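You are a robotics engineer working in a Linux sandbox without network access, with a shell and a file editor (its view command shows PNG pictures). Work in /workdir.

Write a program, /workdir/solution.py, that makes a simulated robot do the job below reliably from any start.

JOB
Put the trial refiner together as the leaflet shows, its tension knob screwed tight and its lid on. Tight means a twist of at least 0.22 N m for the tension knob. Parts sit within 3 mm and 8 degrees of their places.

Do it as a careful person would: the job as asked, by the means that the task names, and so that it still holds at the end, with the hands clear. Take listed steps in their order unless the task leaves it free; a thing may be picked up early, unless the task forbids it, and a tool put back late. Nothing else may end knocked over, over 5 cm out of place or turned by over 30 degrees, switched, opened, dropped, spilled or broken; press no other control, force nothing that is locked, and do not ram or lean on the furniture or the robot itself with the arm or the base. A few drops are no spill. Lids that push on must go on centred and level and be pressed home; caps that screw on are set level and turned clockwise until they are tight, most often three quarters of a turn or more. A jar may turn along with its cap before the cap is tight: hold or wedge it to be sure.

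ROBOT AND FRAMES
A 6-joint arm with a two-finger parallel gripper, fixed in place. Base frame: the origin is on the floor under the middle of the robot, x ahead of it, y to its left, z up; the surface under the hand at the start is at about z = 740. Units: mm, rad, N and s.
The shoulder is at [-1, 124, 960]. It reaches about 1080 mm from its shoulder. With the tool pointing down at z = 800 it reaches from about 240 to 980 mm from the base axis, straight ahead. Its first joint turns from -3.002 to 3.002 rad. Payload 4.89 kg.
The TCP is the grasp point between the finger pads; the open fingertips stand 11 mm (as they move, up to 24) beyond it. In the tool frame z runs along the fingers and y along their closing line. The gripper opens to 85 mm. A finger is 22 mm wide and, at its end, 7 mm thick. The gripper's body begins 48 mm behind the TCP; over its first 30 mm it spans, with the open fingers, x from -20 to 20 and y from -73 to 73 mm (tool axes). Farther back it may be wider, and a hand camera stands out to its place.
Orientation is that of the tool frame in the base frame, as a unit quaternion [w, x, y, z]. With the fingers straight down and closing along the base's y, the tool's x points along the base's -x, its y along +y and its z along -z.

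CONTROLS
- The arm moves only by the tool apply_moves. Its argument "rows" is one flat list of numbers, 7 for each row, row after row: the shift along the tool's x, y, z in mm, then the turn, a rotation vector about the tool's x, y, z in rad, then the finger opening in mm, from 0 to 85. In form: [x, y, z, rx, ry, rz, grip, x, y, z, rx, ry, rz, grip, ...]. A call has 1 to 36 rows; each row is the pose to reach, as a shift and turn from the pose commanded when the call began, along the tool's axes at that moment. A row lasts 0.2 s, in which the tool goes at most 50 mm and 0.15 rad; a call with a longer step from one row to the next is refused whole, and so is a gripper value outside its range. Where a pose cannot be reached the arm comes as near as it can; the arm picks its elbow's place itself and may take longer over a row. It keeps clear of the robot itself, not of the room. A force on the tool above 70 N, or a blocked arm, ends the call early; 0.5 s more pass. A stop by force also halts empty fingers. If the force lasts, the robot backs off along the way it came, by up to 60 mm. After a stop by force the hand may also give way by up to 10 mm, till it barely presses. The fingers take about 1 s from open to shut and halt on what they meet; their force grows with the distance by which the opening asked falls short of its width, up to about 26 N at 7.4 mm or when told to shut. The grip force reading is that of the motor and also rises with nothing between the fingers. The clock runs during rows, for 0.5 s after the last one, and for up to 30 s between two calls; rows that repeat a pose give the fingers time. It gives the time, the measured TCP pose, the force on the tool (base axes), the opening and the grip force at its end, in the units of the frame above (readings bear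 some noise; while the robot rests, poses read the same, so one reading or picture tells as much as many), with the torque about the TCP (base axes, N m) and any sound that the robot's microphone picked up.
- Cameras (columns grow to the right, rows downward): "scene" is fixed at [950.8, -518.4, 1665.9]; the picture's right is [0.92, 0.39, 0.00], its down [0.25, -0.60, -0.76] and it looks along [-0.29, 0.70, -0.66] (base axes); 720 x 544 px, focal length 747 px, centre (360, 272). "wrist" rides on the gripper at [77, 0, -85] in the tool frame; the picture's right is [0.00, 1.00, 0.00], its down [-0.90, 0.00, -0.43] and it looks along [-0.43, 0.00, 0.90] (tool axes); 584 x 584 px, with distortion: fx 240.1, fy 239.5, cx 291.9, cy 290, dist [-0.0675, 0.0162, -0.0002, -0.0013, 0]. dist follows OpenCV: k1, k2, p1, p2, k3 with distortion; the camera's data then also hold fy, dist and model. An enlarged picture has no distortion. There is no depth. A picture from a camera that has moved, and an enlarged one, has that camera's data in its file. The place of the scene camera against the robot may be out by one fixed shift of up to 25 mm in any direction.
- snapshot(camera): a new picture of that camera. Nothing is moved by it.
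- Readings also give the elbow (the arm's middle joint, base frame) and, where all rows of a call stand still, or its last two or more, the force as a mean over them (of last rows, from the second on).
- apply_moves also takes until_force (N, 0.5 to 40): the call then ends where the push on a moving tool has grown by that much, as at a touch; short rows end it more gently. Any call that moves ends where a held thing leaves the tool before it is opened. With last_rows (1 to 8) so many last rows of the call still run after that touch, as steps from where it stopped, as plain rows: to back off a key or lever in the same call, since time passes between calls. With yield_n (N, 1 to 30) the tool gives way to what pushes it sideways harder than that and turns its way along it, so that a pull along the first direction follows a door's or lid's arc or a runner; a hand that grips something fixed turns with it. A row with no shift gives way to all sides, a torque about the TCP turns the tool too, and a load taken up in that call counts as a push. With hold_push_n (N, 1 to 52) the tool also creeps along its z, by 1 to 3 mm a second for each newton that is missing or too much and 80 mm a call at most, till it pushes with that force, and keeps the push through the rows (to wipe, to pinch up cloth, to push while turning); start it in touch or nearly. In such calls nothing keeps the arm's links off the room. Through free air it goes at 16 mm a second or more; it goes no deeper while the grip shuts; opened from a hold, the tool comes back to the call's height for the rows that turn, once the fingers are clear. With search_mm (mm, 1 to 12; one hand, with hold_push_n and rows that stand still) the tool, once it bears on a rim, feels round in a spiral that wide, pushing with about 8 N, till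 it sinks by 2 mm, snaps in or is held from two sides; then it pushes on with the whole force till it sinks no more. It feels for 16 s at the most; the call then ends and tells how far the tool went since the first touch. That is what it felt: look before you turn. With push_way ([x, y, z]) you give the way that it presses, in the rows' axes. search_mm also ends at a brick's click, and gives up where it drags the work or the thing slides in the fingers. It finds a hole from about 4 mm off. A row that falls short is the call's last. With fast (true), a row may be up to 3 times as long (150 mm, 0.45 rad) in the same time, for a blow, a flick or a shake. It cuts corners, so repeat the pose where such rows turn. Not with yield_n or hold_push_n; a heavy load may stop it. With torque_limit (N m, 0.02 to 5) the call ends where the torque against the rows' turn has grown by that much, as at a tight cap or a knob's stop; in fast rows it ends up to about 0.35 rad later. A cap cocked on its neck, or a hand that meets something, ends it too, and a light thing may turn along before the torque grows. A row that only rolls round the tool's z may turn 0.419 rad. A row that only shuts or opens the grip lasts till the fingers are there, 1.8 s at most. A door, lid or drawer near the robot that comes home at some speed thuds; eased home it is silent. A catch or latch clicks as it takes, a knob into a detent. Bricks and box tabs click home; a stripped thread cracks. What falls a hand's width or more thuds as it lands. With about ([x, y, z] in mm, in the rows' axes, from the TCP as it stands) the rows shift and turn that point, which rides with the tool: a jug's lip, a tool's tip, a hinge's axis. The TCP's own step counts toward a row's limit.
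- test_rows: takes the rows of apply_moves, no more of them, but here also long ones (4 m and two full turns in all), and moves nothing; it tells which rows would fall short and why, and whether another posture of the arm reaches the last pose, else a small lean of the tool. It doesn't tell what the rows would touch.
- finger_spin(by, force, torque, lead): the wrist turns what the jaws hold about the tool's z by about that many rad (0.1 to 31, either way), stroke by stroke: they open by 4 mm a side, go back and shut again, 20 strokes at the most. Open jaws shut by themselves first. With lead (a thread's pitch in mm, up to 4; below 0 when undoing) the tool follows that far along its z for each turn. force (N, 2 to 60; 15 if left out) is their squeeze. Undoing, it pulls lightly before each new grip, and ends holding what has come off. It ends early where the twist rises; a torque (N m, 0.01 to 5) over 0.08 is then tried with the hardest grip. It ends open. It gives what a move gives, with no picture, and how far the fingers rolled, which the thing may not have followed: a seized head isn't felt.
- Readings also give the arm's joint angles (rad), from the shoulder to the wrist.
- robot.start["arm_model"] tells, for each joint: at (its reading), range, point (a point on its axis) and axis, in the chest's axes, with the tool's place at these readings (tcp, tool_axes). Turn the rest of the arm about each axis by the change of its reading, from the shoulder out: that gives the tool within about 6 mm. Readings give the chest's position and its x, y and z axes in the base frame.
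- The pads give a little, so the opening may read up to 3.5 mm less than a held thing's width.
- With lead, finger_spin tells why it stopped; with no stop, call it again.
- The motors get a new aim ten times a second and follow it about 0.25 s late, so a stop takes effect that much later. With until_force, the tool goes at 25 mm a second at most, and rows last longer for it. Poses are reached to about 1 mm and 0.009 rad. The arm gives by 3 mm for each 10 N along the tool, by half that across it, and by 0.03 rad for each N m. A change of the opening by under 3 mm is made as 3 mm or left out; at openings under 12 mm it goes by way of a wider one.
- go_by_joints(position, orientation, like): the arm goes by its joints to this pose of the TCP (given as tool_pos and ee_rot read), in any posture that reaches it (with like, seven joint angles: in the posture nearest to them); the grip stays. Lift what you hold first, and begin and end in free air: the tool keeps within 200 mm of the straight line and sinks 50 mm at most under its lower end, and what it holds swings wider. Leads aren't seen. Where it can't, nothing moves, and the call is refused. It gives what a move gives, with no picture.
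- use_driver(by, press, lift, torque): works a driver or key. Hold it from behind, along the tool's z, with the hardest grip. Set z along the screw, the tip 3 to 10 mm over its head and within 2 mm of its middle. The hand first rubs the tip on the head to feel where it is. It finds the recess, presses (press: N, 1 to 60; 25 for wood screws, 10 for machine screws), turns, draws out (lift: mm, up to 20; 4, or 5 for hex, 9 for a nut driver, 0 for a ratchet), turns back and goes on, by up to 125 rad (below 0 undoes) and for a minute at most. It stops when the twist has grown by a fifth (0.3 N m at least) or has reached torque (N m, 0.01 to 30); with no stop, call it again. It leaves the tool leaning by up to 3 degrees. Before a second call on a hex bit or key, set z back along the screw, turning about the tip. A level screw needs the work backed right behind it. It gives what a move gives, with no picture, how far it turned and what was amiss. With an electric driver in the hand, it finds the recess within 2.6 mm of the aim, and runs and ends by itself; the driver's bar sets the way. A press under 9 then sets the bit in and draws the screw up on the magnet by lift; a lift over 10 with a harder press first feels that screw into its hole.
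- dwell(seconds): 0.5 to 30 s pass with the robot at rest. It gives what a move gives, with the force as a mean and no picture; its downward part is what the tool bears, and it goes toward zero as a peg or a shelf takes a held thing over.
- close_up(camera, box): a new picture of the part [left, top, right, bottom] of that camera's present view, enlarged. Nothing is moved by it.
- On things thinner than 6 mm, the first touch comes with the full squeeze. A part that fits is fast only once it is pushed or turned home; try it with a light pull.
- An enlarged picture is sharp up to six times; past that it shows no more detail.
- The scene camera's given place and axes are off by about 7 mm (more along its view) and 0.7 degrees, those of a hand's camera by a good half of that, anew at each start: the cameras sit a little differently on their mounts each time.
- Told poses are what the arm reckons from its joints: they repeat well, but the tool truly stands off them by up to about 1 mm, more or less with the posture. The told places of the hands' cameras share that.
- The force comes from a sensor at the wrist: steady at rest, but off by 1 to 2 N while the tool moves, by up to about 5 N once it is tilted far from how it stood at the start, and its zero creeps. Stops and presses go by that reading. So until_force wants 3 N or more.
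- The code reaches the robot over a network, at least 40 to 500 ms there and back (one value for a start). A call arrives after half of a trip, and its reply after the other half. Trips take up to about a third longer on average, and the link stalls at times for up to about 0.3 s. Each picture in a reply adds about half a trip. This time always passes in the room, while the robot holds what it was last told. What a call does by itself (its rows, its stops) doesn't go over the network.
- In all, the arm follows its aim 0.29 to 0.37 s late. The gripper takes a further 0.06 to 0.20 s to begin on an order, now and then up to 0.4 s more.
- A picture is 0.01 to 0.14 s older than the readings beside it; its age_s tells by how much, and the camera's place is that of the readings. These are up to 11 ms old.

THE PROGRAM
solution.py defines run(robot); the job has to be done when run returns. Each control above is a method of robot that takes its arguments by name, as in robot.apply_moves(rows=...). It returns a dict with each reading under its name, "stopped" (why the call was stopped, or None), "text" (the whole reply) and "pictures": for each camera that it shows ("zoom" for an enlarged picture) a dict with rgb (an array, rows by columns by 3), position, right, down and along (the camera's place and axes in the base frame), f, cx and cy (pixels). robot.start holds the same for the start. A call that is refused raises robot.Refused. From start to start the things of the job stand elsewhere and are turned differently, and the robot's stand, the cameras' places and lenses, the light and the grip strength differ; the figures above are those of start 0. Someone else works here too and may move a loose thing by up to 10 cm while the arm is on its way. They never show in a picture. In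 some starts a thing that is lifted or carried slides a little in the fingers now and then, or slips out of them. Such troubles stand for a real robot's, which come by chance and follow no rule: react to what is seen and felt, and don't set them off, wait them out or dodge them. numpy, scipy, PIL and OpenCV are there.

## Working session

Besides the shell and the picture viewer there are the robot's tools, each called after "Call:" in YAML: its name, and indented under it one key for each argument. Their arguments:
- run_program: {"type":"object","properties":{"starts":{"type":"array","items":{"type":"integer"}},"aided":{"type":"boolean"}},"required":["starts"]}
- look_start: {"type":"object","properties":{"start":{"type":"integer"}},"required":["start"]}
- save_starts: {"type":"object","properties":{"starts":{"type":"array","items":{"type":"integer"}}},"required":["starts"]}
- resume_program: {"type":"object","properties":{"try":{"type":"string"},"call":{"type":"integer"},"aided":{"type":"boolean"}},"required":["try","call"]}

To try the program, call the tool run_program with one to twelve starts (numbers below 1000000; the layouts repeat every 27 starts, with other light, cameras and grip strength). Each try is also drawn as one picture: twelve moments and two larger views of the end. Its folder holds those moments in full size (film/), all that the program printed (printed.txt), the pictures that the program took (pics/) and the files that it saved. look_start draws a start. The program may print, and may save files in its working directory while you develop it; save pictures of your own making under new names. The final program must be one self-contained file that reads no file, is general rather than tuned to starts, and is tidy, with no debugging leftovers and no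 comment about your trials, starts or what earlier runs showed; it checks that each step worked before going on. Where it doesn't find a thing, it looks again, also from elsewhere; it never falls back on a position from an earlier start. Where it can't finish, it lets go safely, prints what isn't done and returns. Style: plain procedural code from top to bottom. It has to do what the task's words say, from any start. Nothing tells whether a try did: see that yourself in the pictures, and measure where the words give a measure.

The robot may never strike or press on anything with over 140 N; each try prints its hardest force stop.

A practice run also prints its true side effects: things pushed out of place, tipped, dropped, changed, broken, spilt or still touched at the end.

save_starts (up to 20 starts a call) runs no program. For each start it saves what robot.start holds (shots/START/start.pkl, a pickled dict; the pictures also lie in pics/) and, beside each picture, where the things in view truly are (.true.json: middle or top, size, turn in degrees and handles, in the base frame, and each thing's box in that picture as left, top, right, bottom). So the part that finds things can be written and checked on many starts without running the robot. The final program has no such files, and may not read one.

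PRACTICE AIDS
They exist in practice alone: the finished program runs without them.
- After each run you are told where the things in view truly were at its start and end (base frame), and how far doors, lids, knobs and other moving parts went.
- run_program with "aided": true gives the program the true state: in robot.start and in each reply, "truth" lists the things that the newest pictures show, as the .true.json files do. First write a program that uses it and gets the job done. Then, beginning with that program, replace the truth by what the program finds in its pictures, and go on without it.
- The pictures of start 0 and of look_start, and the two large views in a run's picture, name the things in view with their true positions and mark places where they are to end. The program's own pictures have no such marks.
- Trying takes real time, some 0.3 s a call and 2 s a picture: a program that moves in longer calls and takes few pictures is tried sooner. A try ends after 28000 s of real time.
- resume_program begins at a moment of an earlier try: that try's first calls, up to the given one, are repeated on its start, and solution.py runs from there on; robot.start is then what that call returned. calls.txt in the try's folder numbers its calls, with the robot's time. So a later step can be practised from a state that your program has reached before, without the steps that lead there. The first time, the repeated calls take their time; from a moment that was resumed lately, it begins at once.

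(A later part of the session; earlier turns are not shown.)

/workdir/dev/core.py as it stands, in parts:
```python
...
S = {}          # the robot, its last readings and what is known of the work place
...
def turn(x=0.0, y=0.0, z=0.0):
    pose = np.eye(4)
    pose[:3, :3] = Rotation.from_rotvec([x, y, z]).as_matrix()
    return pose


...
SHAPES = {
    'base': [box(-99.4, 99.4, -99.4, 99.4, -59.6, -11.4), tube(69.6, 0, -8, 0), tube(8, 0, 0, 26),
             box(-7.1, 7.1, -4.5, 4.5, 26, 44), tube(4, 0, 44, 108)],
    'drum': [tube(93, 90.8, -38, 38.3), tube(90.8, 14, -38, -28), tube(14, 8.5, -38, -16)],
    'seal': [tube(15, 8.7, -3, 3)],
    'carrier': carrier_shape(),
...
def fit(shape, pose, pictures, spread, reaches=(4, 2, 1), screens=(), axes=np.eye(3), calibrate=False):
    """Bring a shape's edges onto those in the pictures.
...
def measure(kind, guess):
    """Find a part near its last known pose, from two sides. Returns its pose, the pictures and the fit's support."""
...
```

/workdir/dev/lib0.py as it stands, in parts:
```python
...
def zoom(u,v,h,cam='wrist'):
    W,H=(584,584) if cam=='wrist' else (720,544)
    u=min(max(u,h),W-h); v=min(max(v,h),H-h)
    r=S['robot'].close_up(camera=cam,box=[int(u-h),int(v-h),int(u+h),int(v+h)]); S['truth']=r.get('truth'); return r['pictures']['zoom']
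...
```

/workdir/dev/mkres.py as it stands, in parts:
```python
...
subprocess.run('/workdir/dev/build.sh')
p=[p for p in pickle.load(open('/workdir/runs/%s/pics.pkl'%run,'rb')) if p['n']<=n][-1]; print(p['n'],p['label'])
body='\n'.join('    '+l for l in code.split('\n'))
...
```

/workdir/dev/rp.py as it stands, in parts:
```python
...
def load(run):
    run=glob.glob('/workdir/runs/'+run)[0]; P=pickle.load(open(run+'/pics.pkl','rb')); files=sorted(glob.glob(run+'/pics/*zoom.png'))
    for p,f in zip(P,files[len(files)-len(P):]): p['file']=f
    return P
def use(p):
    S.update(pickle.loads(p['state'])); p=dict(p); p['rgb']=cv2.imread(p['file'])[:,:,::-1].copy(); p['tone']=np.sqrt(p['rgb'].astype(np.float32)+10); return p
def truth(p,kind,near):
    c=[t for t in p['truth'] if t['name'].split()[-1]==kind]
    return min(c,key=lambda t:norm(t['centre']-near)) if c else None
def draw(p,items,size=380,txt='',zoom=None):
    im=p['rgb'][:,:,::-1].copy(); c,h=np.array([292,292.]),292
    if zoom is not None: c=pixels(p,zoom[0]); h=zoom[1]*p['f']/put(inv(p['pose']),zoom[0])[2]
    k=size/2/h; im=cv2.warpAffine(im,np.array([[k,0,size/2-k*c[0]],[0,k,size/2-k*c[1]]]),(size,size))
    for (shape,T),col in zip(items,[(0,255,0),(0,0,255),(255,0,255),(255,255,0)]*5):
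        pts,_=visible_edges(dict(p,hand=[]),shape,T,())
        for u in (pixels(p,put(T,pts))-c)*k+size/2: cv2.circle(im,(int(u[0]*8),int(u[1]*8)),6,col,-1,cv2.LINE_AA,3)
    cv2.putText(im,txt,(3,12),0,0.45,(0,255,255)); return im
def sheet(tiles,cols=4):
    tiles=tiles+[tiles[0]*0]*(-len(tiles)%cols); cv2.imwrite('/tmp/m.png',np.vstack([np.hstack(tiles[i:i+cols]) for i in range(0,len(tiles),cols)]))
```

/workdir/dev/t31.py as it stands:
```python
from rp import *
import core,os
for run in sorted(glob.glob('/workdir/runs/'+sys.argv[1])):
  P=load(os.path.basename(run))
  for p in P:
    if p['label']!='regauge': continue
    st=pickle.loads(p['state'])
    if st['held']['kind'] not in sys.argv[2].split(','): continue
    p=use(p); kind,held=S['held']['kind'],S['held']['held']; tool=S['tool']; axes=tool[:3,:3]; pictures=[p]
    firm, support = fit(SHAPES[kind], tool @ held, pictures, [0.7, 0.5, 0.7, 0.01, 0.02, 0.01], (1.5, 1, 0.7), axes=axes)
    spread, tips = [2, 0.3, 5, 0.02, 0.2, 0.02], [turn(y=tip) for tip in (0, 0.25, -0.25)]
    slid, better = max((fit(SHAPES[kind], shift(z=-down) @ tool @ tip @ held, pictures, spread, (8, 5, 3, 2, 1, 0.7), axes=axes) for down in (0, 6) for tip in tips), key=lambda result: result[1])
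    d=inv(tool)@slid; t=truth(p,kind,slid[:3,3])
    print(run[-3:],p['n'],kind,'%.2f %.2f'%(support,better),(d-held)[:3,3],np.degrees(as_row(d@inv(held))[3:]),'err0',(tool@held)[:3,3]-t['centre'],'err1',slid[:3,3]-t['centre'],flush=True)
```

Call:
run_program:
  starts: [169,175,216,218,221,223,227,229]
  aided: true

```text
start 169: the program ran to its end; ended at 2092 s after 743 calls; force stops 0; side effects: trial carrier was dropped, not set down; trial lid was dropped, not set down; picture: runs/038_start169/film.png
truly, at the start (base frame, mm): trial refiner base middle [869.0, 7.0, 829.0], turned 95.0 degrees; refiner drum middle [657.0, 237.0, 778.0], turned 180.0 degrees; spindle seal middle [673.0, 395.0, 743.0], turned 56.0 degrees; stone carrier middle [656.0, -180.0, 749.0], turned 171.0 degrees; granite roller middle [1024.0, -450.0, 770.0], turned -148.0 degrees; drum wiper middle [961.0, -180.0, 746.0], turned -110.0 degrees; granite roller middle [1027.0, -332.0, 770.0], turned -84.0 degrees; drum wiper middle [586.0, -342.0, 746.0], turned 172.0 degrees; pressure block middle [657.0, -361.0, 747.0], turned -109.0 degrees; tension spring middle [759.0, 360.0, 753.0], turned 37.0 degrees; spring collar middle [814.0, -518.0, 744.0], turned -123.0 degrees; drum lid middle [893.0, 313.0, 754.0], turned 98.0 degrees; tension knob middle [643.0, 505.0, 755.0], turned -175.0 degrees
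truly, at the end (base frame, mm): trial refiner base middle [869.0, 7.0, 829.0], turned 95.0 degrees; refiner drum middle [868.0, 8.0, 848.0], turned 170.0 degrees; spindle seal middle [870.0, 7.0, 835.0], turned 33.0 degrees; stone carrier middle [869.0, 7.0, 847.0], turned -85.0 degrees; granite roller middle [865.0, 51.0, 850.0], turned 94.0 degrees; drum wiper middle [811.0, 2.0, 848.0], turned -84.0 degrees; granite roller middle [873.0, -38.0, 850.0], turned -86.0 degrees; drum wiper middle [928.0, 12.0, 848.0], turned -85.0 degrees; pressure block middle [869.0, 7.0, 863.0], turned -85.0 degrees; tension spring middle [869.0, 7.0, 883.0], turned 151.0 degrees; spring collar middle [869.0, 7.0, 899.0], turned -84.0 degrees; drum lid middle [869.0, 8.0, 894.0], turned 65.0 degrees; tension knob middle [869.0, 7.0, 918.0], turned 93.0 degrees; leaflet middle [1153.0, 3.0, 873.0], turned -97.0 degrees; draining board middle [860.0, -290.0, 752.0], turned -90.0 degrees
The carrier: FORCED DROP.
The carrier: it has slipped out of the fingers.
The carrier: it has slipped out of the fingers.
The carrier: it has slipped out of the fingers.
The block: it has slipped out of the fingers.
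The spring: FORCED DROP.
The knob: FORCED DROP.
The lid: FORCED DROP.
The refiner is put together; its knob bore a twist of 0.40 N m.

start 175: the program ran to its end; ended at 2488 s after 964 calls; force stops 0; side effects: none; picture: runs/038_start175/film.png
truly, at the start (base frame, mm): trial refiner base middle [606.0, 523.0, 829.0], turned -48.0 degrees; refiner drum middle [340.0, 570.0, 778.0], turned -49.0 degrees; spindle seal middle [469.0, 421.0, 743.0], turned -102.0 degrees; stone carrier middle [709.0, 158.0, 749.0], turned -74.0 degrees; granite roller middle [789.0, 403.0, 778.0], turned -151.0 degrees; drum wiper middle [518.0, 353.0, 746.0], turned -97.0 degrees; granite roller middle [932.0, 380.0, 770.0], turned 97.0 degrees; drum wiper middle [685.0, 377.0, 754.0], turned -68.0 degrees; pressure block middle [992.0, 283.0, 747.0], turned 135.0 degrees; tension spring middle [348.0, 753.0, 753.0], turned -62.0 degrees; spring collar middle [827.0, 51.0, 744.0], turned 139.0 degrees; drum lid middle [484.0, 718.0, 754.0], turned -45.0 degrees; tension knob middle [153.0, 771.0, 755.0], turned 66.0 degrees
truly, at the end (base frame, mm): trial refiner base middle [606.0, 523.0, 829.0], turned -48.0 degrees; refiner drum middle [606.0, 523.0, 848.0], turned -70.0 degrees; spindle seal middle [606.0, 524.0, 835.0], turned -102.0 degrees; stone carrier middle [606.0, 523.0, 847.0], turned -49.0 degrees; granite roller middle [576.0, 558.0, 850.0], turned -50.0 degrees; drum wiper middle [563.0, 485.0, 848.0], turned -49.0 degrees; granite roller middle [636.0, 489.0, 850.0], turned -50.0 degrees; drum wiper middle [651.0, 563.0, 848.0], turned -49.0 degrees; pressure block middle [606.0, 524.0, 862.0], turned 130.0 degrees; tension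 spring middle [605.0, 523.0, 882.0], turned -88.0 degrees; spring collar middle [605.0, 524.0, 899.0], turned 165.0 degrees; drum lid middle [605.0, 522.0, 894.0], turned -62.0 degrees; tension knob middle [606.0, 523.0, 918.0], turned -88.0 degrees; leaflet middle [826.0, 710.0, 873.0], turned -43.0 degrees; draining board middle [802.0, 327.0, 752.0], turned -44.0 degrees
The drum: FORCED DROP.
The roller: FORCED DROP.
The roller: there is no way to take it.
The roller: the fingers met something on the way to it.
The roller: it is not in the fingers, which read 67.2 mm.
The roller: it is not in the fingers, which read 64.8 mm.
The roller: it is not in the fingers, which read 62.8 mm.
The roller: it is not in the fingers, which read 65.6 mm.
The roller: it is not in the fingers, which read 64.0 mm.
The wiper: it does not go down into its place.
The wiper: it does not go down into its place.
The wiper: it does not go down into its place.
The wiper: it does not go down into its place.
The spring: FORCED DROP.
The knob: FORCED DROP.
The refiner is put together; its knob bore a twist of 0.35 N m.

start 216: the program ran to its end; ended at 1042 s after 365 calls; force stops 0; side effects: trial stone0 on the floor; trial stone0 was dropped, not set down; trial carrier was dropped, not set down; picture: runs/038_start216/film.png
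truly, at the start (base frame, mm): trial refiner base middle [613.0, 510.0, 829.0], turned 135.0 degrees; refiner drum middle [324.0, 656.0, 778.0], turned 136.0 degrees; spindle seal middle [148.0, 793.0, 743.0], turned 49.0 degrees; stone carrier middle [663.0, 260.0, 749.0], turned -44.0 degrees; granite roller middle [491.0, 375.0, 770.0], turned 168.0 degrees; drum wiper middle [769.0, 93.0, 746.0], turned 138.0 degrees; granite roller middle [838.0, 145.0, 770.0], turned 139.0 degrees; drum wiper middle [977.0, 409.0, 746.0], turned 9.0 degrees; pressure block middle [789.0, 555.0, 747.0], turned 10.0 degrees; tension spring middle [169.0, 696.0, 753.0], turned -102.0 degrees; spring collar middle [735.0, 164.0, 744.0], turned 160.0 degrees; drum lid middle [531.0, 752.0, 754.0], turned -48.0 degrees; tension knob middle [448.0, 907.0, 755.0], turned -121.0 degrees
truly, at the end (base frame, mm): trial refiner base middle [613.0, 510.0, 829.0], turned 135.0 degrees; refiner drum middle [613.0, 510.0, 848.0], turned 120.0 degrees; stone carrier middle [613.0, 509.0, 847.0], turned -46.0 degrees; granite roller middle [-166.0, 701.0, 30.0], turned -83.0 degrees; drum wiper middle [769.0, 93.0, 746.0], turned 138.0 degrees; granite roller middle [582.0, 541.0, 850.0], turned 132.0 degrees; drum wiper middle [977.0, 409.0, 746.0], turned 9.0 degrees; pressure block middle [789.0, 555.0, 747.0], turned 10.0 degrees; spring collar middle [735.0, 164.0, 744.0], turned 160.0 degrees; drum lid middle [531.0, 752.0, 754.0], turned -48.0 degrees; tension knob middle [448.0, 907.0, 755.0], turned -121.0 degrees
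The carrier: it is not where it was measured.
The carrier: FORCED DROP.
The roller: FORCED DROP.
Not done: roller, wiper, wiper, block, spring, collar, knob, lid; the roller could not be found or fitted.

start 218: the program ran to its end; ended at 1781 s after 666 calls; force stops 0; side effects: none; picture: runs/038_start218/film.png
truly, at the start (base frame, mm): trial refiner base middle [552.0, -422.0, 829.0], turned -127.0 degrees; refiner drum middle [646.0, -179.0, 778.0], turned -134.0 degrees; spindle seal middle [744.0, -89.0, 743.0], turned 75.0 degrees; stone carrier middle [313.0, -518.0, 749.0], turned -129.0 degrees; granite roller middle [562.0, -654.0, 770.0], turned -69.0 degrees; drum wiper middle [158.0, -629.0, 746.0], turned -61.0 degrees; granite roller middle [460.0, -767.0, 770.0], turned -63.0 degrees; drum wiper middle [514.0, -845.0, 746.0], turned -94.0 degrees; pressure block middle [242.0, -841.0, 747.0], turned 17.0 degrees; tension spring middle [829.0, -69.0, 753.0], turned 79.0 degrees; spring collar middle [67.0, -629.0, 744.0], turned -64.0 degrees; drum lid middle [816.0, -346.0, 754.0], turned -135.0 degrees; tension knob middle [882.0, -222.0, 755.0], turned -104.0 degrees
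truly, at the end (base frame, mm): trial refiner base middle [552.0, -422.0, 829.0], turned -127.0 degrees; refiner drum middle [551.0, -422.0, 848.0], turned -171.0 degrees; spindle seal middle [552.0, -422.0, 835.0], turned 38.0 degrees; stone carrier middle [552.0, -423.0, 847.0], turned -128.0 degrees; granite roller middle [580.0, -387.0, 850.0], turned -129.0 degrees; drum wiper middle [600.0, -459.0, 848.0], turned 52.0 degrees; granite roller middle [524.0, -460.0, 850.0], turned -128.0 degrees; drum wiper middle [506.0, -388.0, 848.0], turned -128.0 degrees; pressure block middle [552.0, -423.0, 862.0], turned -129.0 degrees; tension spring middle [552.0, -422.0, 882.0], turned 60.0 degrees; spring collar middle [551.0, -423.0, 899.0], turned 12.0 degrees; drum lid middle [552.0, -423.0, 894.0], turned -157.0 degrees; tension knob middle [552.0, -422.0, 918.0], turned -165.0 degrees; draining board middle [403.0, -672.0, 752.0], turned -135.0 degrees; leaflet middle [767.0, -712.0, 873.0], turned -135.0 degrees
The wiper: it has slipped out of the fingers.
The block: FORCED DROP.
The spring: FORCED DROP.
The spring: it has slipped out of the fingers.
The collar: FORCED DROP.
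The lid: FORCED DROP.
The refiner is put together; its knob bore a twist of 0.34 N m.

start 221: the program ran to its end; ended at 1659 s after 603 calls; force stops 0; side effects: none; picture: runs/038_start221/film.png
truly, at the start (base frame, mm): trial refiner base middle [463.0, 533.0, 829.0], turned -48.0 degrees; refiner drum middle [241.0, 642.0, 778.0], turned -39.0 degrees; spindle seal middle [92.0, 846.0, 743.0], turned -70.0 degrees; stone carrier middle [543.0, 324.0, 749.0], turned -49.0 degrees; granite roller middle [660.0, 484.0, 778.0], turned -45.0 degrees; drum wiper middle [697.0, 245.0, 746.0], turned -167.0 degrees; granite roller middle [653.0, 608.0, 770.0], turned 155.0 degrees; drum wiper middle [676.0, 370.0, 749.0], turned 45.0 degrees; pressure block middle [787.0, 190.0, 747.0], turned -101.0 degrees; tension spring middle [57.0, 750.0, 753.0], turned 59.0 degrees; spring collar middle [602.0, 203.0, 744.0], turned -152.0 degrees; drum lid middle [412.0, 797.0, 754.0], turned -49.0 degrees; tension knob middle [201.0, 906.0, 755.0], turned 122.0 degrees
truly, at the end (base frame, mm): trial refiner base middle [463.0, 533.0, 829.0], turned -48.0 degrees; refiner drum middle [463.0, 533.0, 848.0], turned -72.0 degrees; spindle seal middle [463.0, 534.0, 835.0], turned -106.0 degrees; stone carrier middle [463.0, 534.0, 847.0], turned -48.0 degrees; granite roller middle [432.0, 568.0, 850.0], turned 131.0 degrees; drum wiper middle [508.0, 574.0, 848.0], turned 132.0 degrees; granite roller middle [492.0, 500.0, 850.0], turned 132.0 degrees; drum wiper middle [419.0, 495.0, 848.0], turned 131.0 degrees; pressure block middle [463.0, 532.0, 862.0], turned -49.0 degrees; tension spring middle [462.0, 533.0, 882.0], turned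 -32.0 degrees; spring collar middle [462.0, 533.0, 899.0], turned -119.0 degrees; drum lid middle [463.0, 533.0, 894.0], turned -66.0 degrees; tension knob middle [463.0, 533.0, 918.0], turned -28.0 degrees; draining board middle [742.0, 403.0, 752.0], turned -45.0 degrees; leaflet middle [755.0, 792.0, 873.0], turned -38.0 degrees
The roller: FORCED DROP.
The wiper: FORCED DROP.
The block: FORCED DROP.
The spring: FORCED DROP.
The refiner is put together; its knob bore a twist of 0.34 N m.

start 223: the program ran to its end; ended at 1528 s after 497 calls; force stops 0; side effects: none; picture: runs/038_start223/film.png
truly, at the start (base frame, mm): trial refiner base middle [869.0, 8.0, 829.0], turned 95.0 degrees; refiner drum middle [657.0, 237.0, 778.0], turned 180.0 degrees; spindle seal middle [672.0, 396.0, 743.0], turned 56.0 degrees; stone carrier middle [656.0, -180.0, 749.0], turned 171.0 degrees; granite roller middle [1024.0, -449.0, 770.0], turned -148.0 degrees; drum wiper middle [961.0, -180.0, 746.0], turned -110.0 degrees; granite roller middle [1027.0, -332.0, 770.0], turned -84.0 degrees; drum wiper middle [587.0, -342.0, 746.0], turned 172.0 degrees; pressure block middle [658.0, -361.0, 747.0], turned -109.0 degrees; tension spring middle [759.0, 360.0, 753.0], turned 37.0 degrees; spring collar middle [815.0, -517.0, 744.0], turned -123.0 degrees; drum lid middle [893.0, 313.0, 754.0], turned 98.0 degrees; tension knob middle [642.0, 505.0, 755.0], turned -175.0 degrees
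truly, at the end (base frame, mm): trial refiner base middle [869.0, 8.0, 829.0], turned 95.0 degrees; refiner drum middle [869.0, 8.0, 848.0], turned 169.0 degrees; stone carrier middle [868.0, 8.0, 847.0], turned 95.0 degrees; granite roller middle [1252.0, -410.0, 770.0], turned 9.0 degrees; drum wiper middle [961.0, -180.0, 746.0], turned -110.0 degrees; granite roller middle [865.0, 55.0, 850.0], turned -85.0 degrees; drum wiper middle [587.0, -342.0, 746.0], turned 172.0 degrees; pressure block middle [658.0, -361.0, 747.0], turned -109.0 degrees; tension spring middle [759.0, 360.0, 753.0], turned 37.0 degrees; drum lid middle [893.0, 313.0, 754.0], turned 98.0 degrees; tension knob middle [642.0, 505.0, 755.0], turned -175.0 degrees; draining board middle [860.0, -290.0, 752.0], turned -90.0 degrees; leaflet middle [1153.0, 3.0, 873.0], turned -97.0 degrees
The seal: FORCED DROP.
The roller: FORCED DROP.
The roller: there is no way to take it.
The roller: there is no way to take it.
The roller: there is no way to take it.
The roller: there is no way to take it.
The roller: there is no way to take it.
The roller: there is no way to take it.
The roller: there is no way to take it.
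The roller: there is no way to take it.
The roller: there is no way to take it.
The roller: there is no way to take it.
The roller: there is no way to take it.
The roller: there is no way to take it.
The roller: there is no way to take it.
The roller: there is no way to take it.
Not done: roller, wiper, wiper, block, spring, collar, knob, lid; the roller could not be found or fitted.

start 227: the program ran to its end; ended at 1273 s after 376 calls; force stops 0; side effects: none; picture: runs/038_start227/film.png
truly, at the start (base frame, mm): trial refiner base middle [328.0, -481.0, 829.0], turned 45.0 degrees; refiner drum middle [516.0, -298.0, 778.0], turned -148.0 degrees; spindle seal middle [807.0, -265.0, 743.0], turned 141.0 degrees; stone carrier middle [178.0, -630.0, 749.0], turned 143.0 degrees; granite roller middle [305.0, -701.0, 778.0], turned -157.0 degrees; drum wiper middle [387.0, -940.0, 746.0], turned 75.0 degrees; granite roller middle [471.0, -680.0, 770.0], turned 145.0 degrees; drum wiper middle [87.0, -804.0, 746.0], turned -33.0 degrees; pressure block middle [24.0, -684.0, 747.0], turned -133.0 degrees; tension spring middle [595.0, -162.0, 753.0], turned 2.0 degrees; spring collar middle [81.0, -718.0, 744.0], turned -42.0 degrees; drum lid middle [661.0, -476.0, 754.0], turned -137.0 degrees; tension knob middle [679.0, -226.0, 755.0], turned -154.0 degrees
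truly, at the end (base frame, mm): trial refiner base middle [328.0, -481.0, 829.0], turned 45.0 degrees; refiner drum middle [328.0, -481.0, 848.0], turned -175.0 degrees; stone carrier middle [328.0, -482.0, 847.0], turned 44.0 degrees; granite roller middle [360.0, -452.0, 850.0], turned -135.0 degrees; drum wiper middle [387.0, -940.0, 746.0], turned 75.0 degrees; granite roller middle [531.0, -783.0, 766.0], turned 43.0 degrees; drum wiper middle [87.0, -804.0, 746.0], turned -33.0 degrees; pressure block middle [24.0, -684.0, 747.0], turned -133.0 degrees; spring collar middle [81.0, -718.0, 744.0], turned -42.0 degrees; drum lid middle [661.0, -476.0, 754.0], turned -137.0 degrees; leaflet middle [684.0, -805.0, 873.0], turned -133.0 degrees; draining board middle [271.0, -790.0, 752.0], turned -136.0 degrees
The roller: FORCED DROP.
The roller: there is no way to take it.
The roller: there is no way to take it.
The roller: there is no way to take it.
The roller: there is no way to take it.
The roller: there is no way to take it.
The roller: there is no way to take it.
The roller: there is no way to take it.
The roller: there is no way to take it.
The roller: there is no way to take it.
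The roller: there is no way to take it.
The roller: there is no way to take it.
The roller: there is no way to take it.
The roller: there is no way to take it.
The roller: there is no way to take it.
Not done: roller, wiper, wiper, block, spring, collar, knob, lid; the roller could not be found or fitted.

start 229: the program ran to its end; ended at 1656 s after 596 calls; force stops 0; side effects: none; picture: runs/038_start229/film.png
truly, at the start (base frame, mm): trial refiner base middle [606.0, 523.0, 829.0], turned -48.0 degrees; refiner drum middle [340.0, 570.0, 778.0], turned -49.0 degrees; spindle seal middle [469.0, 421.0, 743.0], turned -102.0 degrees; stone carrier middle [709.0, 158.0, 749.0], turned -74.0 degrees; granite roller middle [789.0, 403.0, 778.0], turned -151.0 degrees; drum wiper middle [518.0, 353.0, 746.0], turned -97.0 degrees; granite roller middle [932.0, 380.0, 770.0], turned 97.0 degrees; drum wiper middle [685.0, 377.0, 754.0], turned -68.0 degrees; pressure block middle [992.0, 283.0, 747.0], turned 135.0 degrees; tension spring middle [348.0, 753.0, 753.0], turned -62.0 degrees; spring collar middle [827.0, 51.0, 744.0], turned 139.0 degrees; drum lid middle [484.0, 718.0, 754.0], turned -45.0 degrees; tension knob middle [153.0, 771.0, 755.0], turned 66.0 degrees
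truly, at the end (base frame, mm): trial refiner base middle [606.0, 523.0, 829.0], turned -48.0 degrees; refiner drum middle [606.0, 523.0, 848.0], turned -71.0 degrees; spindle seal middle [606.0, 524.0, 835.0], turned -100.0 degrees; stone carrier middle [606.0, 524.0, 847.0], turned -48.0 degrees; granite roller middle [636.0, 491.0, 850.0], turned 131.0 degrees; drum wiper middle [563.0, 484.0, 848.0], turned -48.0 degrees; granite roller middle [575.0, 558.0, 850.0], turned -49.0 degrees; drum wiper middle [650.0, 563.0, 848.0], turned -48.0 degrees; pressure block middle [606.0, 523.0, 862.0], turned -50.0 degrees; tension spring middle [607.0, 524.0, 882.0], turned 19.0 degrees; spring collar middle [606.0, 523.0, 899.0], turned 173.0 degrees; drum lid middle [606.0, 523.0, 894.0], turned -61.0 degrees; tension knob middle [606.0, 523.0, 918.0], turned 35.0 degrees; leaflet middle [826.0, 710.0, 873.0], turned -43.0 degrees; draining board middle [802.0, 327.0, 752.0], turned -44.0 degrees
The drum: FORCED DROP.
The block: FORCED DROP.
The spring: FORCED DROP.
The collar: FORCED DROP.
The refiner is put together; its knob bore a twist of 0.34 N m.
```

```bash
cd /workdir; p(){ echo "== $1"; awk -v a=$2 -v b=$3 '$1>=a && $1<=b' runs/038_start$1/log.txt | grep -v "guard\|follow" | cut -c1-150; }; p 169 100 215; p 175 150 620
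```

```text
== 169
 102  270   seen seal 1.00 [0.3 0.1 2.9] [-3.3 -0.8  0. ] | seat err [-0.9  0.7 -1.7] dyaw 0 tilt 0/5
 106  280 carrier measured 0.88 err [-0.8  0.3 -0.7] dyaw -0 tilt 0/0 moved 0
 106  280   plan seats=1 cost 0.9 lean 0
 112  296   picked 24.0
 116  302    text heard: thud
 117  307 TROUBLE <run_path>.Trouble: FORCED DROP
 125  324 carrier measured 0.90 err [-0.8  0.2 -0.7] dyaw -0 tilt 0/0 moved 6
 125  324   plan seats=1 cost 0.9 lean 0
 131  342   picked 24.0
 132  342    stop apply_moves stopped in row 6: the held thing left the tool [676.6, -154.3, 798.5] [-0.6, -0.2, 0.3] 0.0
 132  344 TROUBLE <run_path>.Trouble: it has slipped out of the fingers
 153  384 survey leaflet(1152,2) board(859,-289) lid(892,312) carrier(676,-155) wiper(583,-340) wiper(960,-179) collar(813,-517) roller(1025,-331) rol
 157  415 carrier measured 0.90 err [-0.9 -0.  -0.7] dyaw 1 tilt 0/0 moved 1
 157  415   plan seats=1 cost 0.9 lean 0
 163  433   picked 24.0
 166  439    stop apply_moves stopped in row 8: the held thing left the tool [806.8, -43.8, 979.8] [-0.2, 0.0, 0.3] 0.0
 166  441 TROUBLE <run_path>.Trouble: it has slipped out of the fingers
 174  459   seen carrier NONE | seat err [269.1 127.7  97.3] dyaw 10 tilt 0/180
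 174  459 NOT SEATED carrier
 190  492 survey leaflet(1152,2) board(859,-289) lid(892,314) carrier(598,-120) wiper(584,-341) wiper(959,-180) collar(813,-517) roller(1026,-331) rol
 194  522 carrier measured 0.74 err [-1.4  0.  -0.7] dyaw -0 tilt 180/180 moved 1
 194  522   plan seats=0 cost 10.0 lean 45
 199  542   picked 78.0
 205  559   put down at 1.0
 213  574 carrier measured 0.56 err [-1.3 -0.2 -0. ] dyaw -16 tilt 90/90 moved 5
 213  574   plan seats=0 cost 1.0 lean 55
== 175
 150  363   picked 59.6
 155  374 TROUBLE <run_path>.Trouble: FORCED DROP
 163  390 roller measured 0.72 err [-0.1 -0.5  0.7] dyaw -29 tilt 20/103 moved 69
 163  390   plan None
 163  390   plan None
 163  390   plan None
 163  390   drag plan roller None
 163  390 TROUBLE <run_path>.Trouble: there is no way to take it
 182  452 survey leaflet(824,709) board(801,327) lid(486,717) wiper(655,369) wiper(517,349) collar(826,51) roller(794,494) roller(712,334) block(991,2
 186  472 roller measured 0.46 err [-0.2 -3.5 -7.4] dyaw -39 tilt 14/125 moved 2
 186  472   plan seats=1 cost 7.8 lean 51
 191  495 TROUBLE <run_path>.Trouble: the fingers met something on the way to it
 199  511 roller measured 0.50 err [ 2.3 -0.7 -8.6] dyaw 60 tilt 17/126 moved 7
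 199  511   plan seats=1 cost 6.9 lean 60
 204  535 TROUBLE <run_path>.Trouble: it is not in the fingers, which read 67.2 mm
 213  553 roller measured 0.48 err [-0.4 -2.5 -3. ] dyaw -30 tilt 19/127 moved 2
 213  553   plan seats=1 cost 7.4 lean 42
 219  580 TROUBLE <run_path>.Trouble: it is not in the fingers, which read 64.8 mm
 240  614 survey leaflet(824,709) board(801,327) lid(486,717) wiper(654,370) wiper(518,349) collar(826,51) roller(793,494) roller(704,333) block(991,2
 244  635 roller measured 0.47 err [ 0.1 -3.2 -6.6] dyaw -45 tilt 19/125 moved 0
 244  635   plan seats=1 cost 8.4 lean 49
 249  663 TROUBLE <run_path>.Trouble: it is not in the fingers, which read 62.8 mm
 257  679 roller measured 0.49 err [-0.4 -1.6 -6.6] dyaw -8 tilt 19/124 moved 7
 257  679   plan seats=1 cost 12.0 lean 46
 263  706 TROUBLE <run_path>.Trouble: it is not in the fingers, which read 65.6 mm
 271  721 roller measured 0.54 err [-0.9 -1.2 -2.3] dyaw -10 tilt 19/123 moved 3
 271  721   plan seats=1 cost 16.2 lean 49
 277  749 TROUBLE <run_path>.Trouble: it is not in the fingers, which read 64.0 mm
 298  782 survey leaflet(824,709) board(801,327) lid(483,717) wiper(650,372) wiper(518,349) collar(826,51) roller(793,493) roller(697,329) block(991,2
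 302  804 roller measured 0.54 err [-0.6 -1.2 -4.6] dyaw -17 tilt 20/119 moved 0
 302  804   plan seats=1 cost 20.2 lean 49
 308  830   picked 61.2
 314  842   in hand [0. 0. 0.] [0. 0. 0.] err [ 0.9 -1.7 -0.7] dyaw -6 tilt 90/112
 320  854   in hand [ 0.2 -0.2 -1.6] [-1.5  2.  -2.4] err [-0.1 -1.3  0.2] dyaw -4 tilt 92/112
 323  864   lowered to 11.7
 331  882   seen roller 0.75 [-1.9 -0.2  1.3] [-0.5 -1.4  0.1] | seat err [ 1.2  0.6 -0.6] dyaw -1 tilt 90/112
 335  890 roller measured 0.69 err [0.1 0.2 0.5] dyaw 34 tilt 20/103 moved 0
 335  890   plan seats=0 cost 6.0 lean 48
 341  923   picked 60.0
 346  936   put down at 0.2
 354  950 roller measured 0.61 err [-0.4 -0.7 -0.6] dyaw -1 tilt 90/38 moved 2
 354  950   plan seats=1 cost 2.3 lean 0
 360  967   picked 60.0
 365  976   in hand [0. 0. 0.] [0. 0. 0.] err [ 0.1 -0.1 -0. ] dyaw -0 tilt 90/38
 368  985   lowered to 9.6
 376 1001   seen roller 0.80 [-0.   0.3  1.3] [ 0.1 -1.7 -0. ] | seat err [-0.9 -0.6 -0.6] dyaw 1 tilt 90/38
 380 1010 wiper measured 0.73 err [-0.4 -0.9 -0.5] dyaw 0 tilt 88/81 moved 2
 380 1010 FORCED DRAG wiper
 380 1010   plan seats=1 cost 5.9 lean 52
 380 1010   drag plan wiper (array([-0.2, -0.1, -1. ]), array([ 49.5, -49.5,   0. ]))
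 385 1031   pushed -43.9 {} [-3.4, 1.1, 6.0]
 391 1043 wiper measured 0.80 err [-0.4 -0.5 -0.4] dyaw -0 tilt 81/81 moved 59
 391 1043   plan seats=1 cost 4.3 lean 45
 396 1056   picked 37.2
 401 1066   in hand [0. 0. 0.] [0. 0. 0.] err [ 0.3 -0.2  0.1] dyaw 1 tilt 1/0
 404 1072   lowered to 23.6
 412 1088   seen wiper 0.71 [-0.2  0.2  0.9] [ 0.3 -0.2  0.3] | seat err [ 0.1 -0.1 -0.6] dyaw -1 tilt 0/0
 416 1097 wiper measured 0.70 err [-0.4 -0.6  1. ] dyaw 90 tilt 96/90 moved 5
 416 1097   plan seats=1 cost 6.5 lean 60
 422 1114   picked 36.8
 427 1124   in hand [0. 0. 0.] [0. 0. 0.] err [-0.4  0.6  0.2] dyaw 0 tilt 1/6
 433 1133   in hand [0. 0. 0.] [0. 0. 0.] err [-0.3  0.3 -0.1] dyaw -0 tilt 0/6
 439 1141   in hand [0. 0. 0.] [0. 0. 0.] err [-1.2  0.1 -0.3] dyaw -0 tilt 1/6
 443 1149 TROUBLE <run_path>.Trouble: it does not go down into its place
 448 1162   put down at -0.5
 457 1180 wiper measured 0.74 err [-0.5 -0.7  0.7] dyaw -90 tilt 96/90 moved 0
 457 1180   plan seats=1 cost 6.0 lean 60
 463 1196   picked 37.2
 468 1206   in hand [0. 0. 0.] [0. 0. 0.] err [-0.5  0.1  0.4] dyaw -1 tilt 0/5
 474 1215   in hand [0. 0. 0.] [0. 0. 0.] err [-0.6 -0.  -0.1] dyaw -0 tilt 0/5
 480 1224   in hand [0. 0. 0.] [0. 0. 0.] err [-1.3  0.2  0.3] dyaw -1 tilt 0/6
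 484 1231 TROUBLE <run_path>.Trouble: it does not go down into its place
 489 1244   put down at 0.2
 509 1277 survey leaflet(824,709) board(801,327) lid(486,717) wiper(651,372) collar(826,51) block(991,283) knob(152,771) spring(348,753)
 513 1292 wiper measured 0.77 err [-0.3 -0.3 -0.3] dyaw -90 tilt 95/90 moved 1
 513 1292   plan seats=1 cost 6.1 lean 60
 519 1308   picked 37.2
 524 1318   in hand [0. 0. 0.] [0. 0. 0.] err [-0.5 -0.1 -0.3] dyaw -0 tilt 0/5
 530 1327   in hand [0. 0. 0.] [0. 0. 0.] err [-0.6  0.1 -0.3] dyaw -0 tilt 0/5
 536 1336   in hand [0. 0. 0.] [0. 0. 0.] err [-0.5 -0.3  0.5] dyaw -1 tilt 0/5
 540 1343 TROUBLE <run_path>.Trouble: it does not go down into its place
 545 1357   put down at -0.1
 554 1375 wiper measured 0.77 err [-0.5 -1.2  0.8] dyaw 90 tilt 95/90 moved 0
 554 1375   plan seats=1 cost 6.3 lean 60
 560 1391   picked 37.2
 565 1402   in hand [0. 0. 0.] [0. 0. 0.] err [-0.6 -0.1  0. ] dyaw -1 tilt 0/5
 571 1410   in hand [0. 0. 0.] [0. 0. 0.] err [-0.9  0.2  0.3] dyaw -0 tilt 0/6
 577 1419   in hand [0. 0. 0.] [0. 0. 0.] err [-0.5 -0.2 -0.2] dyaw -0 tilt 1/6
 581 1427 TROUBLE <run_path>.Trouble: it does not go down into its place
 586 1440   put down at 0.2
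 595 1459 wiper measured 0.79 err [-0.5 -0.4  0.4] dyaw 89 tilt 95/90 moved 0
 595 1459   plan seats=1 cost 6.1 lean 59
 601 1474   picked 37.2
 606 1484   in hand [0. 0. 0.] [0. 0. 0.] err [-0.4 -0.1 -0.1] dyaw -1 tilt 0/5
 612 1493   in hand [0. 0. 0.] [0. 0. 0.] err [-0.6 -0.6 -0.1] dyaw -1 tilt 0/5
 618 1502   in hand [0. 0. 0.] [0. 0. 0.] err [-0.1 -0.6 -0. ] dyaw -1 tilt 0/5
```

```bash
cd /workdir/dev; awk '$1>=620 && $1<=700' ../runs/038_start175/log.txt | grep -v "follow" | cut -c1-150 | head -24; cat > t30.py <<'E'
from rp import *
import core
P=load('038_start175')
ps=[p for p in P if p['n']<=457 and p['label']=='measure'][-2:]
b=use(ps[1]); a=use(ps[0])
guess=[x for k,x in S['loose'] if k=='wiper'][-1]
it=iter([a,b]*3); core.view=lambda *a: next(it)
pose,pics,sup=measure('wiper',guess); print(pose,sup,truth(b,'wiper',pose[:3,3]))
tiles=[draw(p,[(SHAPES['wiper'],pose)],zoom=(pose[:3,3],42)) for p in (a,b)]
for tip in (-0.1,0.1):
  r=fit(SHAPES['wiper'],pose@turn(y=tip),[a,b],[4, 4, 4, 0.15, 0.15, 0.1],(2.5,1.5,1)); print(tip,r[1],np.degrees(np.arccos(r[0][2,2])),r[0][:3,3])
for n in (462,468):
    p=use([p for p in P if p['n']<=n][-1]); print(p['label'])
    q=p['tool']@S['held']['held'] if S['held'] else pose
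    tiles.append(draw(p,[(SHAPES['wiper'],q)],txt=str(n),zoom=(q[:3,3],42)))
sheet(tiles,4)
E
python3 t30.py; timeout 400 python3 t31.py '038_start175' wiper
```

```text
 621 1507   lowered to 26.7
 629 1525   seen wiper 0.61 [-0.5 -0.2  1.1] [ 1.9  0.3 -0.6] | seat err [-0.3 -0.2 -0.6] dyaw -0 tilt 0/0
 633 1535 block measured 0.71 err [-0.3 -0.4 -0.6] dyaw -1 tilt 0/0 moved 1
 633 1535   plan seats=1 cost 5.8 lean 45
 638 1547   picked 24.0
 643 1558   in hand [0. 0. 0.] [0. 0. 0.] err [-0.1 -0.3 -0.7] dyaw -0 tilt 0/0
 646 1561    stop apply_moves stopped in row 30: guard [600.9, 530.3, 882.4] [-0.3, -1.3, -0.1] 24.0
 646 1568   lowered to 0.1
 656 1588   seen block 0.91 [0.  0.8 1.2] [-0.5 -0.1  0.3] | seat err [ 0.  -0.6 -0.6] dyaw -1 tilt 0/0
 660 1597 spring measured 0.65 err [-0.   0.2 -0.6] dyaw 0 tilt 0/0 moved 0
 660 1597   plan seats=1 cost 0.9 lean 0
 665 1610   picked 17.6
 669 1616    text heard: thud
 670 1620 TROUBLE <run_path>.Trouble: FORCED DROP
 678 1635 spring measured 0.60 err [-0.3 -0.3 -0.1] dyaw 0 tilt 90/90 moved 23
 678 1635   plan seats=0 cost 8.2 lean 46
 684 1659   picked 16.8
 689 1668    stop apply_moves stopped in row 11: guard [328.3, 555.4, 764.8] [-0.1, 1.5, -1.2] 16.8
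 689 1671   put down at 0.7
175 401 wiper 0.26 0.53 [13.08 -0.04  4.75] [ 0.08 19.01 -0.07] err0 [ 0.33 -0.23  0.05] err1 [ -4.89   5.56 -11.48]
175 427 wiper 0.31 0.52 [-8.65 -0.27  8.8 ] [ 0.83 -2.36  0.1 ] err0 [-0.4   0.61  0.15] err1 [ 7.42 -8.72 -1.9 ]
175 433 wiper 0.28 0.38 [-9.04 -0.04  1.63] [ -0.13 -19.61   0.19] err0 [-0.32  0.34 -0.05] err1 [ 5.13 -5.88  3.94]
175 439 wiper 0.14 0.20 [-0.12 -0.02  1.2 ] [-0.1  -8.54  0.05] err0 [-1.25  0.14 -0.29] err1 [-0.73 -0.47 -1.19]
175 468 wiper 0.19 0.33 [-5.15  0.05  4.8 ] [ -0.17 -24.85   0.02] err0 [-0.53  0.12  0.37] err1 [ 4.19 -5.04 -0.51]
175 474 wiper 0.19 0.38 [-6.6   0.03  1.23] [  0.04 -13.65  -0.18] err0 [-0.57 -0.03 -0.1 ] err1 [ 3.47 -4.56  2.78]
175 480 wiper 0.23 0.35 [-6.62  0.04  1.1 ] [ -0.18 -13.14  -0.02] err0 [-1.3   0.15  0.29] err1 [ 2.74 -4.28  3.3 ]
175 524 wiper 0.02 0.04 [12.72 -0.01  2.42] [-0.07 15.51  0.06] err0 [-0.53 -0.12 -0.27] err1 [-6.43  6.5  -9.7 ]
175 530 wiper 0.18 0.26 [ 9.83 -0.05  0.6 ] [ 0.32 16.13 -0.34] err0 [-0.63  0.08 -0.25] err1 [-5.72  5.72 -6.51]
175 536 wiper 0.02 0.11 [-9.19  0.   -0.22] [ 0.12 -8.7  -0.17] err0 [-0.48 -0.3   0.5 ] err1 [ 4.34 -5.8   6.08]
175 565 wiper 0.20 0.33 [-1.2  -0.06 -3.95] [ 0.07 -3.22 -0.03] err0 [-0.63 -0.06  0.05] err1 [-1.57  0.9   3.95]
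175 571 wiper 0.19 0.37 [ 8.61 -0.02 -3.72] [ 0.03 22.48 -0.03] err0 [-0.88  0.16  0.3 ] err1 [-6.97  6.99 -1.79]
175 577 wiper 0.20 0.40 [ 9.17 -0.03 -2.27] [-0.09 23.58  0.11] err0 [-0.5  -0.19 -0.17] err1 [-6.33  6.35 -3.71]
175 606 wiper 0.21 0.39 [-6.88  0.09  1.65] [  0.11 -13.61  -0.33] err0 [-0.4  -0.14 -0.12] err1 [ 4.   -4.98  2.58]
175 612 wiper 0.21 0.40 [-7.35  0.09  1.94] [ -0.24 -14.58   0.01] err0 [-0.65 -0.6  -0.07] err1 [ 4.09 -5.87  2.68]
175 618 wiper 0.19 0.32 [-5.7  -0.12  6.32] [ -0.12 -23.71  -0.21] err0 [-0.05 -0.64 -0.02] err1 [ 5.25 -7.06 -1.78]Traceback (most recent call last):
  File "/workdir/dev/t30.py", line 8, in <module>
    pose,pics,sup=measure('wiper',guess); print(pose,sup,truth(b,'wiper',pose[:3,3]))
    ^^^^^^^^^^^^^
TypeError: cannot unpack non-iterable NoneType object
```

View /tmp/m.png

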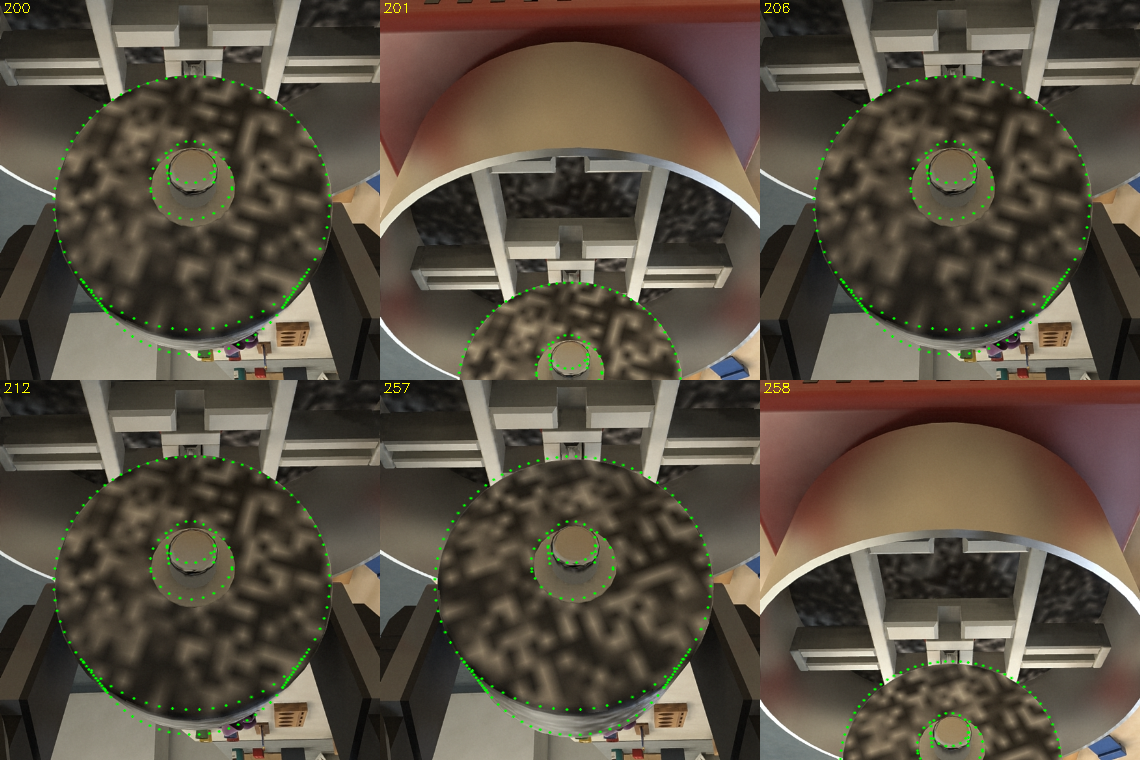

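```bash
cd /workdir/dev; python3 - <<'E'
from rp import *
import json
for r in ('038_start175','038_start227','038_start169'):
    P=pickle.load(open('/workdir/runs/%s/pics.pkl'%r,'rb')); f=sorted(glob.glob('/workdir/runs/%s/pics/*zoom.png'%r))
    print(r,len(P),len(f),[x.split('/')[-1] for x in f[:3]+f[-3:]],[p['n'] for p in P[:3]+P[-3:]])
print(json.load(open(f[0].replace('png','json'))))
E
```

```text
038_start175 248 248 ['004_zoom.png', '007_zoom.png', '009_zoom.png', '976_zoom.png', '988_zoom.png', '990_zoom.png'] [4, 6, 8, 953, 962, 964]
038_start227 123 123 ['004_zoom.png', '007_zoom.png', '009_zoom.png', '418_zoom.png', '420_zoom.png', '422_zoom.png'] [4, 6, 8, 366, 368, 370]
038_start169 204 204 ['005_zoom.png', '007_zoom.png', '010_zoom.png', '797_zoom.png', '805_zoom.png', '807_zoom.png'] [4, 6, 8, 733, 741, 743]
{'position': [755.9, -8.7, 1213.7], 'right': [0.2065, 0.9785, -0.0016], 'down': [0.8834, -0.1857, 0.4302], 'along': [0.4206, -0.0903, -0.9028], 'f': 440.1, 'cx': 291.3, 'cy': 422.8, 'age_s': 0.027}
```

```bash
cd /workdir/dev; python3 - <<'E'
from rp import *
import json
P=pickle.load(open('/workdir/runs/038_start175/pics.pkl','rb')); f=sorted(glob.glob('/workdir/runs/038_start175/pics/*zoom.png'))
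bad=[(i,p['n'],x.split('/')[-1]) for i,(p,x) in enumerate(zip(P,f)) if norm(np.array(json.load(open(x.replace('png','json')))['position'])-p['position'])>0.5]
print(len(bad),bad[:5],bad[-3:])
E
sed -i "s|files=sorted(glob.glob(run+'/pics/\*zoom.png'))|files=sorted(glob.glob(run+'/pics/*zoom.png'),key=lambda f:int(f.split('/')[-1].split('_')[0]))|" rp.py; python3 t30.py; timeout 400 python3 t31.py '038_start175' wiper
```

```text
225 [(23, 84, '1002_zoom.png'), (24, 86, '1004_zoom.png'), (25, 88, '1006_zoom.png'), (26, 90, '1009_zoom.png'), (27, 94, '1012_zoom.png')] [(245, 953, '976_zoom.png'), (246, 962, '988_zoom.png'), (247, 964, '990_zoom.png')]
[[  0.04   0.98   0.21 649.53]
 [  0.11   0.21  -0.97 371.31]
 [ -0.99   0.06  -0.1  748.73]
 [  0.     0.     0.     1.  ]] 0.73875874 {'name': 'drum wiper', 'centre': [650.0, 372.0, 748.0], 'size': [14.0, 37.0, 52.0], 'yaw': 12.0, 'tilt': 90, 'foot_top_z': [740.0, 757.0]}
-0.1 0.7407928 95.9266553253344 [649.52 371.42 748.99]
0.1 0.7362723 96.01437865887696 [649.51 371.42 748.98]
grasp
regauge
175 401 wiper 0.74 0.80 [-3.35 -0.19  3.09] [0.05 2.67 0.37] err0 [ 0.33 -0.23  0.05] err1 [ 3.21 -3.73 -0.48]
175 427 wiper 0.79 0.82 [-4.48 -0.12  4.5 ] [ 0.3  -2.88  0.34] err0 [-0.4   0.61  0.15] err1 [ 3.64 -4.18 -0.86]
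175 433 wiper 0.79 0.81 [-4.53 -0.2   4.58] [ 0.11 -2.74  0.34] err0 [-0.32  0.34 -0.05] err1 [ 3.77 -4.54 -1.09]
175 439 wiper 0.78 0.81 [-4.5  -0.17  4.54] [ 0.18 -2.85  0.28] err0 [-1.25  0.14 -0.29] err1 [ 2.83 -4.69 -1.31]
175 468 wiper 0.76 0.81 [-0.88  0.2  -0.6 ] [-0.33 -6.57 -0.07] err0 [-0.53  0.12  0.37] err1 [-0.14 -0.02  1.37]
175 474 wiper 0.76 0.81 [-0.86  0.2  -0.63] [-0.33 -6.58 -0.06] err0 [-0.57 -0.03 -0.1 ] err1 [-0.2  -0.15  0.92]
175 480 wiper 0.77 0.81 [-0.89  0.2  -0.57] [-0.31 -6.58 -0.07] err0 [-1.3   0.15  0.29] err1 [-0.9  -0.    1.28]
175 524 wiper 0.76 0.81 [-4.   -0.15  4.89] [ 0.4  -2.12  0.07] err0 [-0.53 -0.12 -0.27] err1 [ 3.44 -4.77 -1.87]
175 530 wiper 0.76 0.81 [-4.02 -0.16  4.92] [ 0.39 -2.1   0.1 ] err0 [-0.63  0.08 -0.25] err1 [ 3.36 -4.59 -1.87]
175 536 wiper 0.75 0.80 [-3.97 -0.15  4.87] [ 0.4  -2.02  0.16] err0 [-0.48 -0.3   0.5 ] err1 [ 3.42 -4.96 -1.1 ]
175 565 wiper 0.78 0.81 [-1.01  0.04 -1.07] [ 0.14 -6.53 -0.13] err0 [-0.63 -0.06  0.05] err1 [-0.48 -0.18  1.5 ]
175 571 wiper 0.77 0.80 [-4.35 -0.2   4.84] [ 0.61 -2.56 -0.16] err0 [-0.88  0.16  0.3 ] err1 [ 3.2  -4.73 -1.03]
175 577 wiper 0.78 0.81 [-4.38 -0.2   4.88] [ 0.58 -2.48 -0.11] err0 [-0.5  -0.19 -0.17] err1 [ 3.61 -5.12 -1.56]
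175 606 wiper 0.76 0.81 [-4.19 -0.18  4.52] [ 0.59 -2.2  -0.11] err0 [-0.4  -0.14 -0.12] err1 [ 3.45 -4.8  -1.31]
175 612 wiper 0.77 0.81 [-4.23 -0.22  4.56] [ 0.62 -2.2  -0.11] err0 [-0.65 -0.6  -0.07] err1 [ 3.23 -5.31 -1.28]
175 618 wiper 0.77 0.82 [-4.14 -0.18  4.48] [ 0.58 -2.13 -0.1 ] err0 [-0.05 -0.64 -0.02] err1 [ 3.68 -5.31 -1.21]
```

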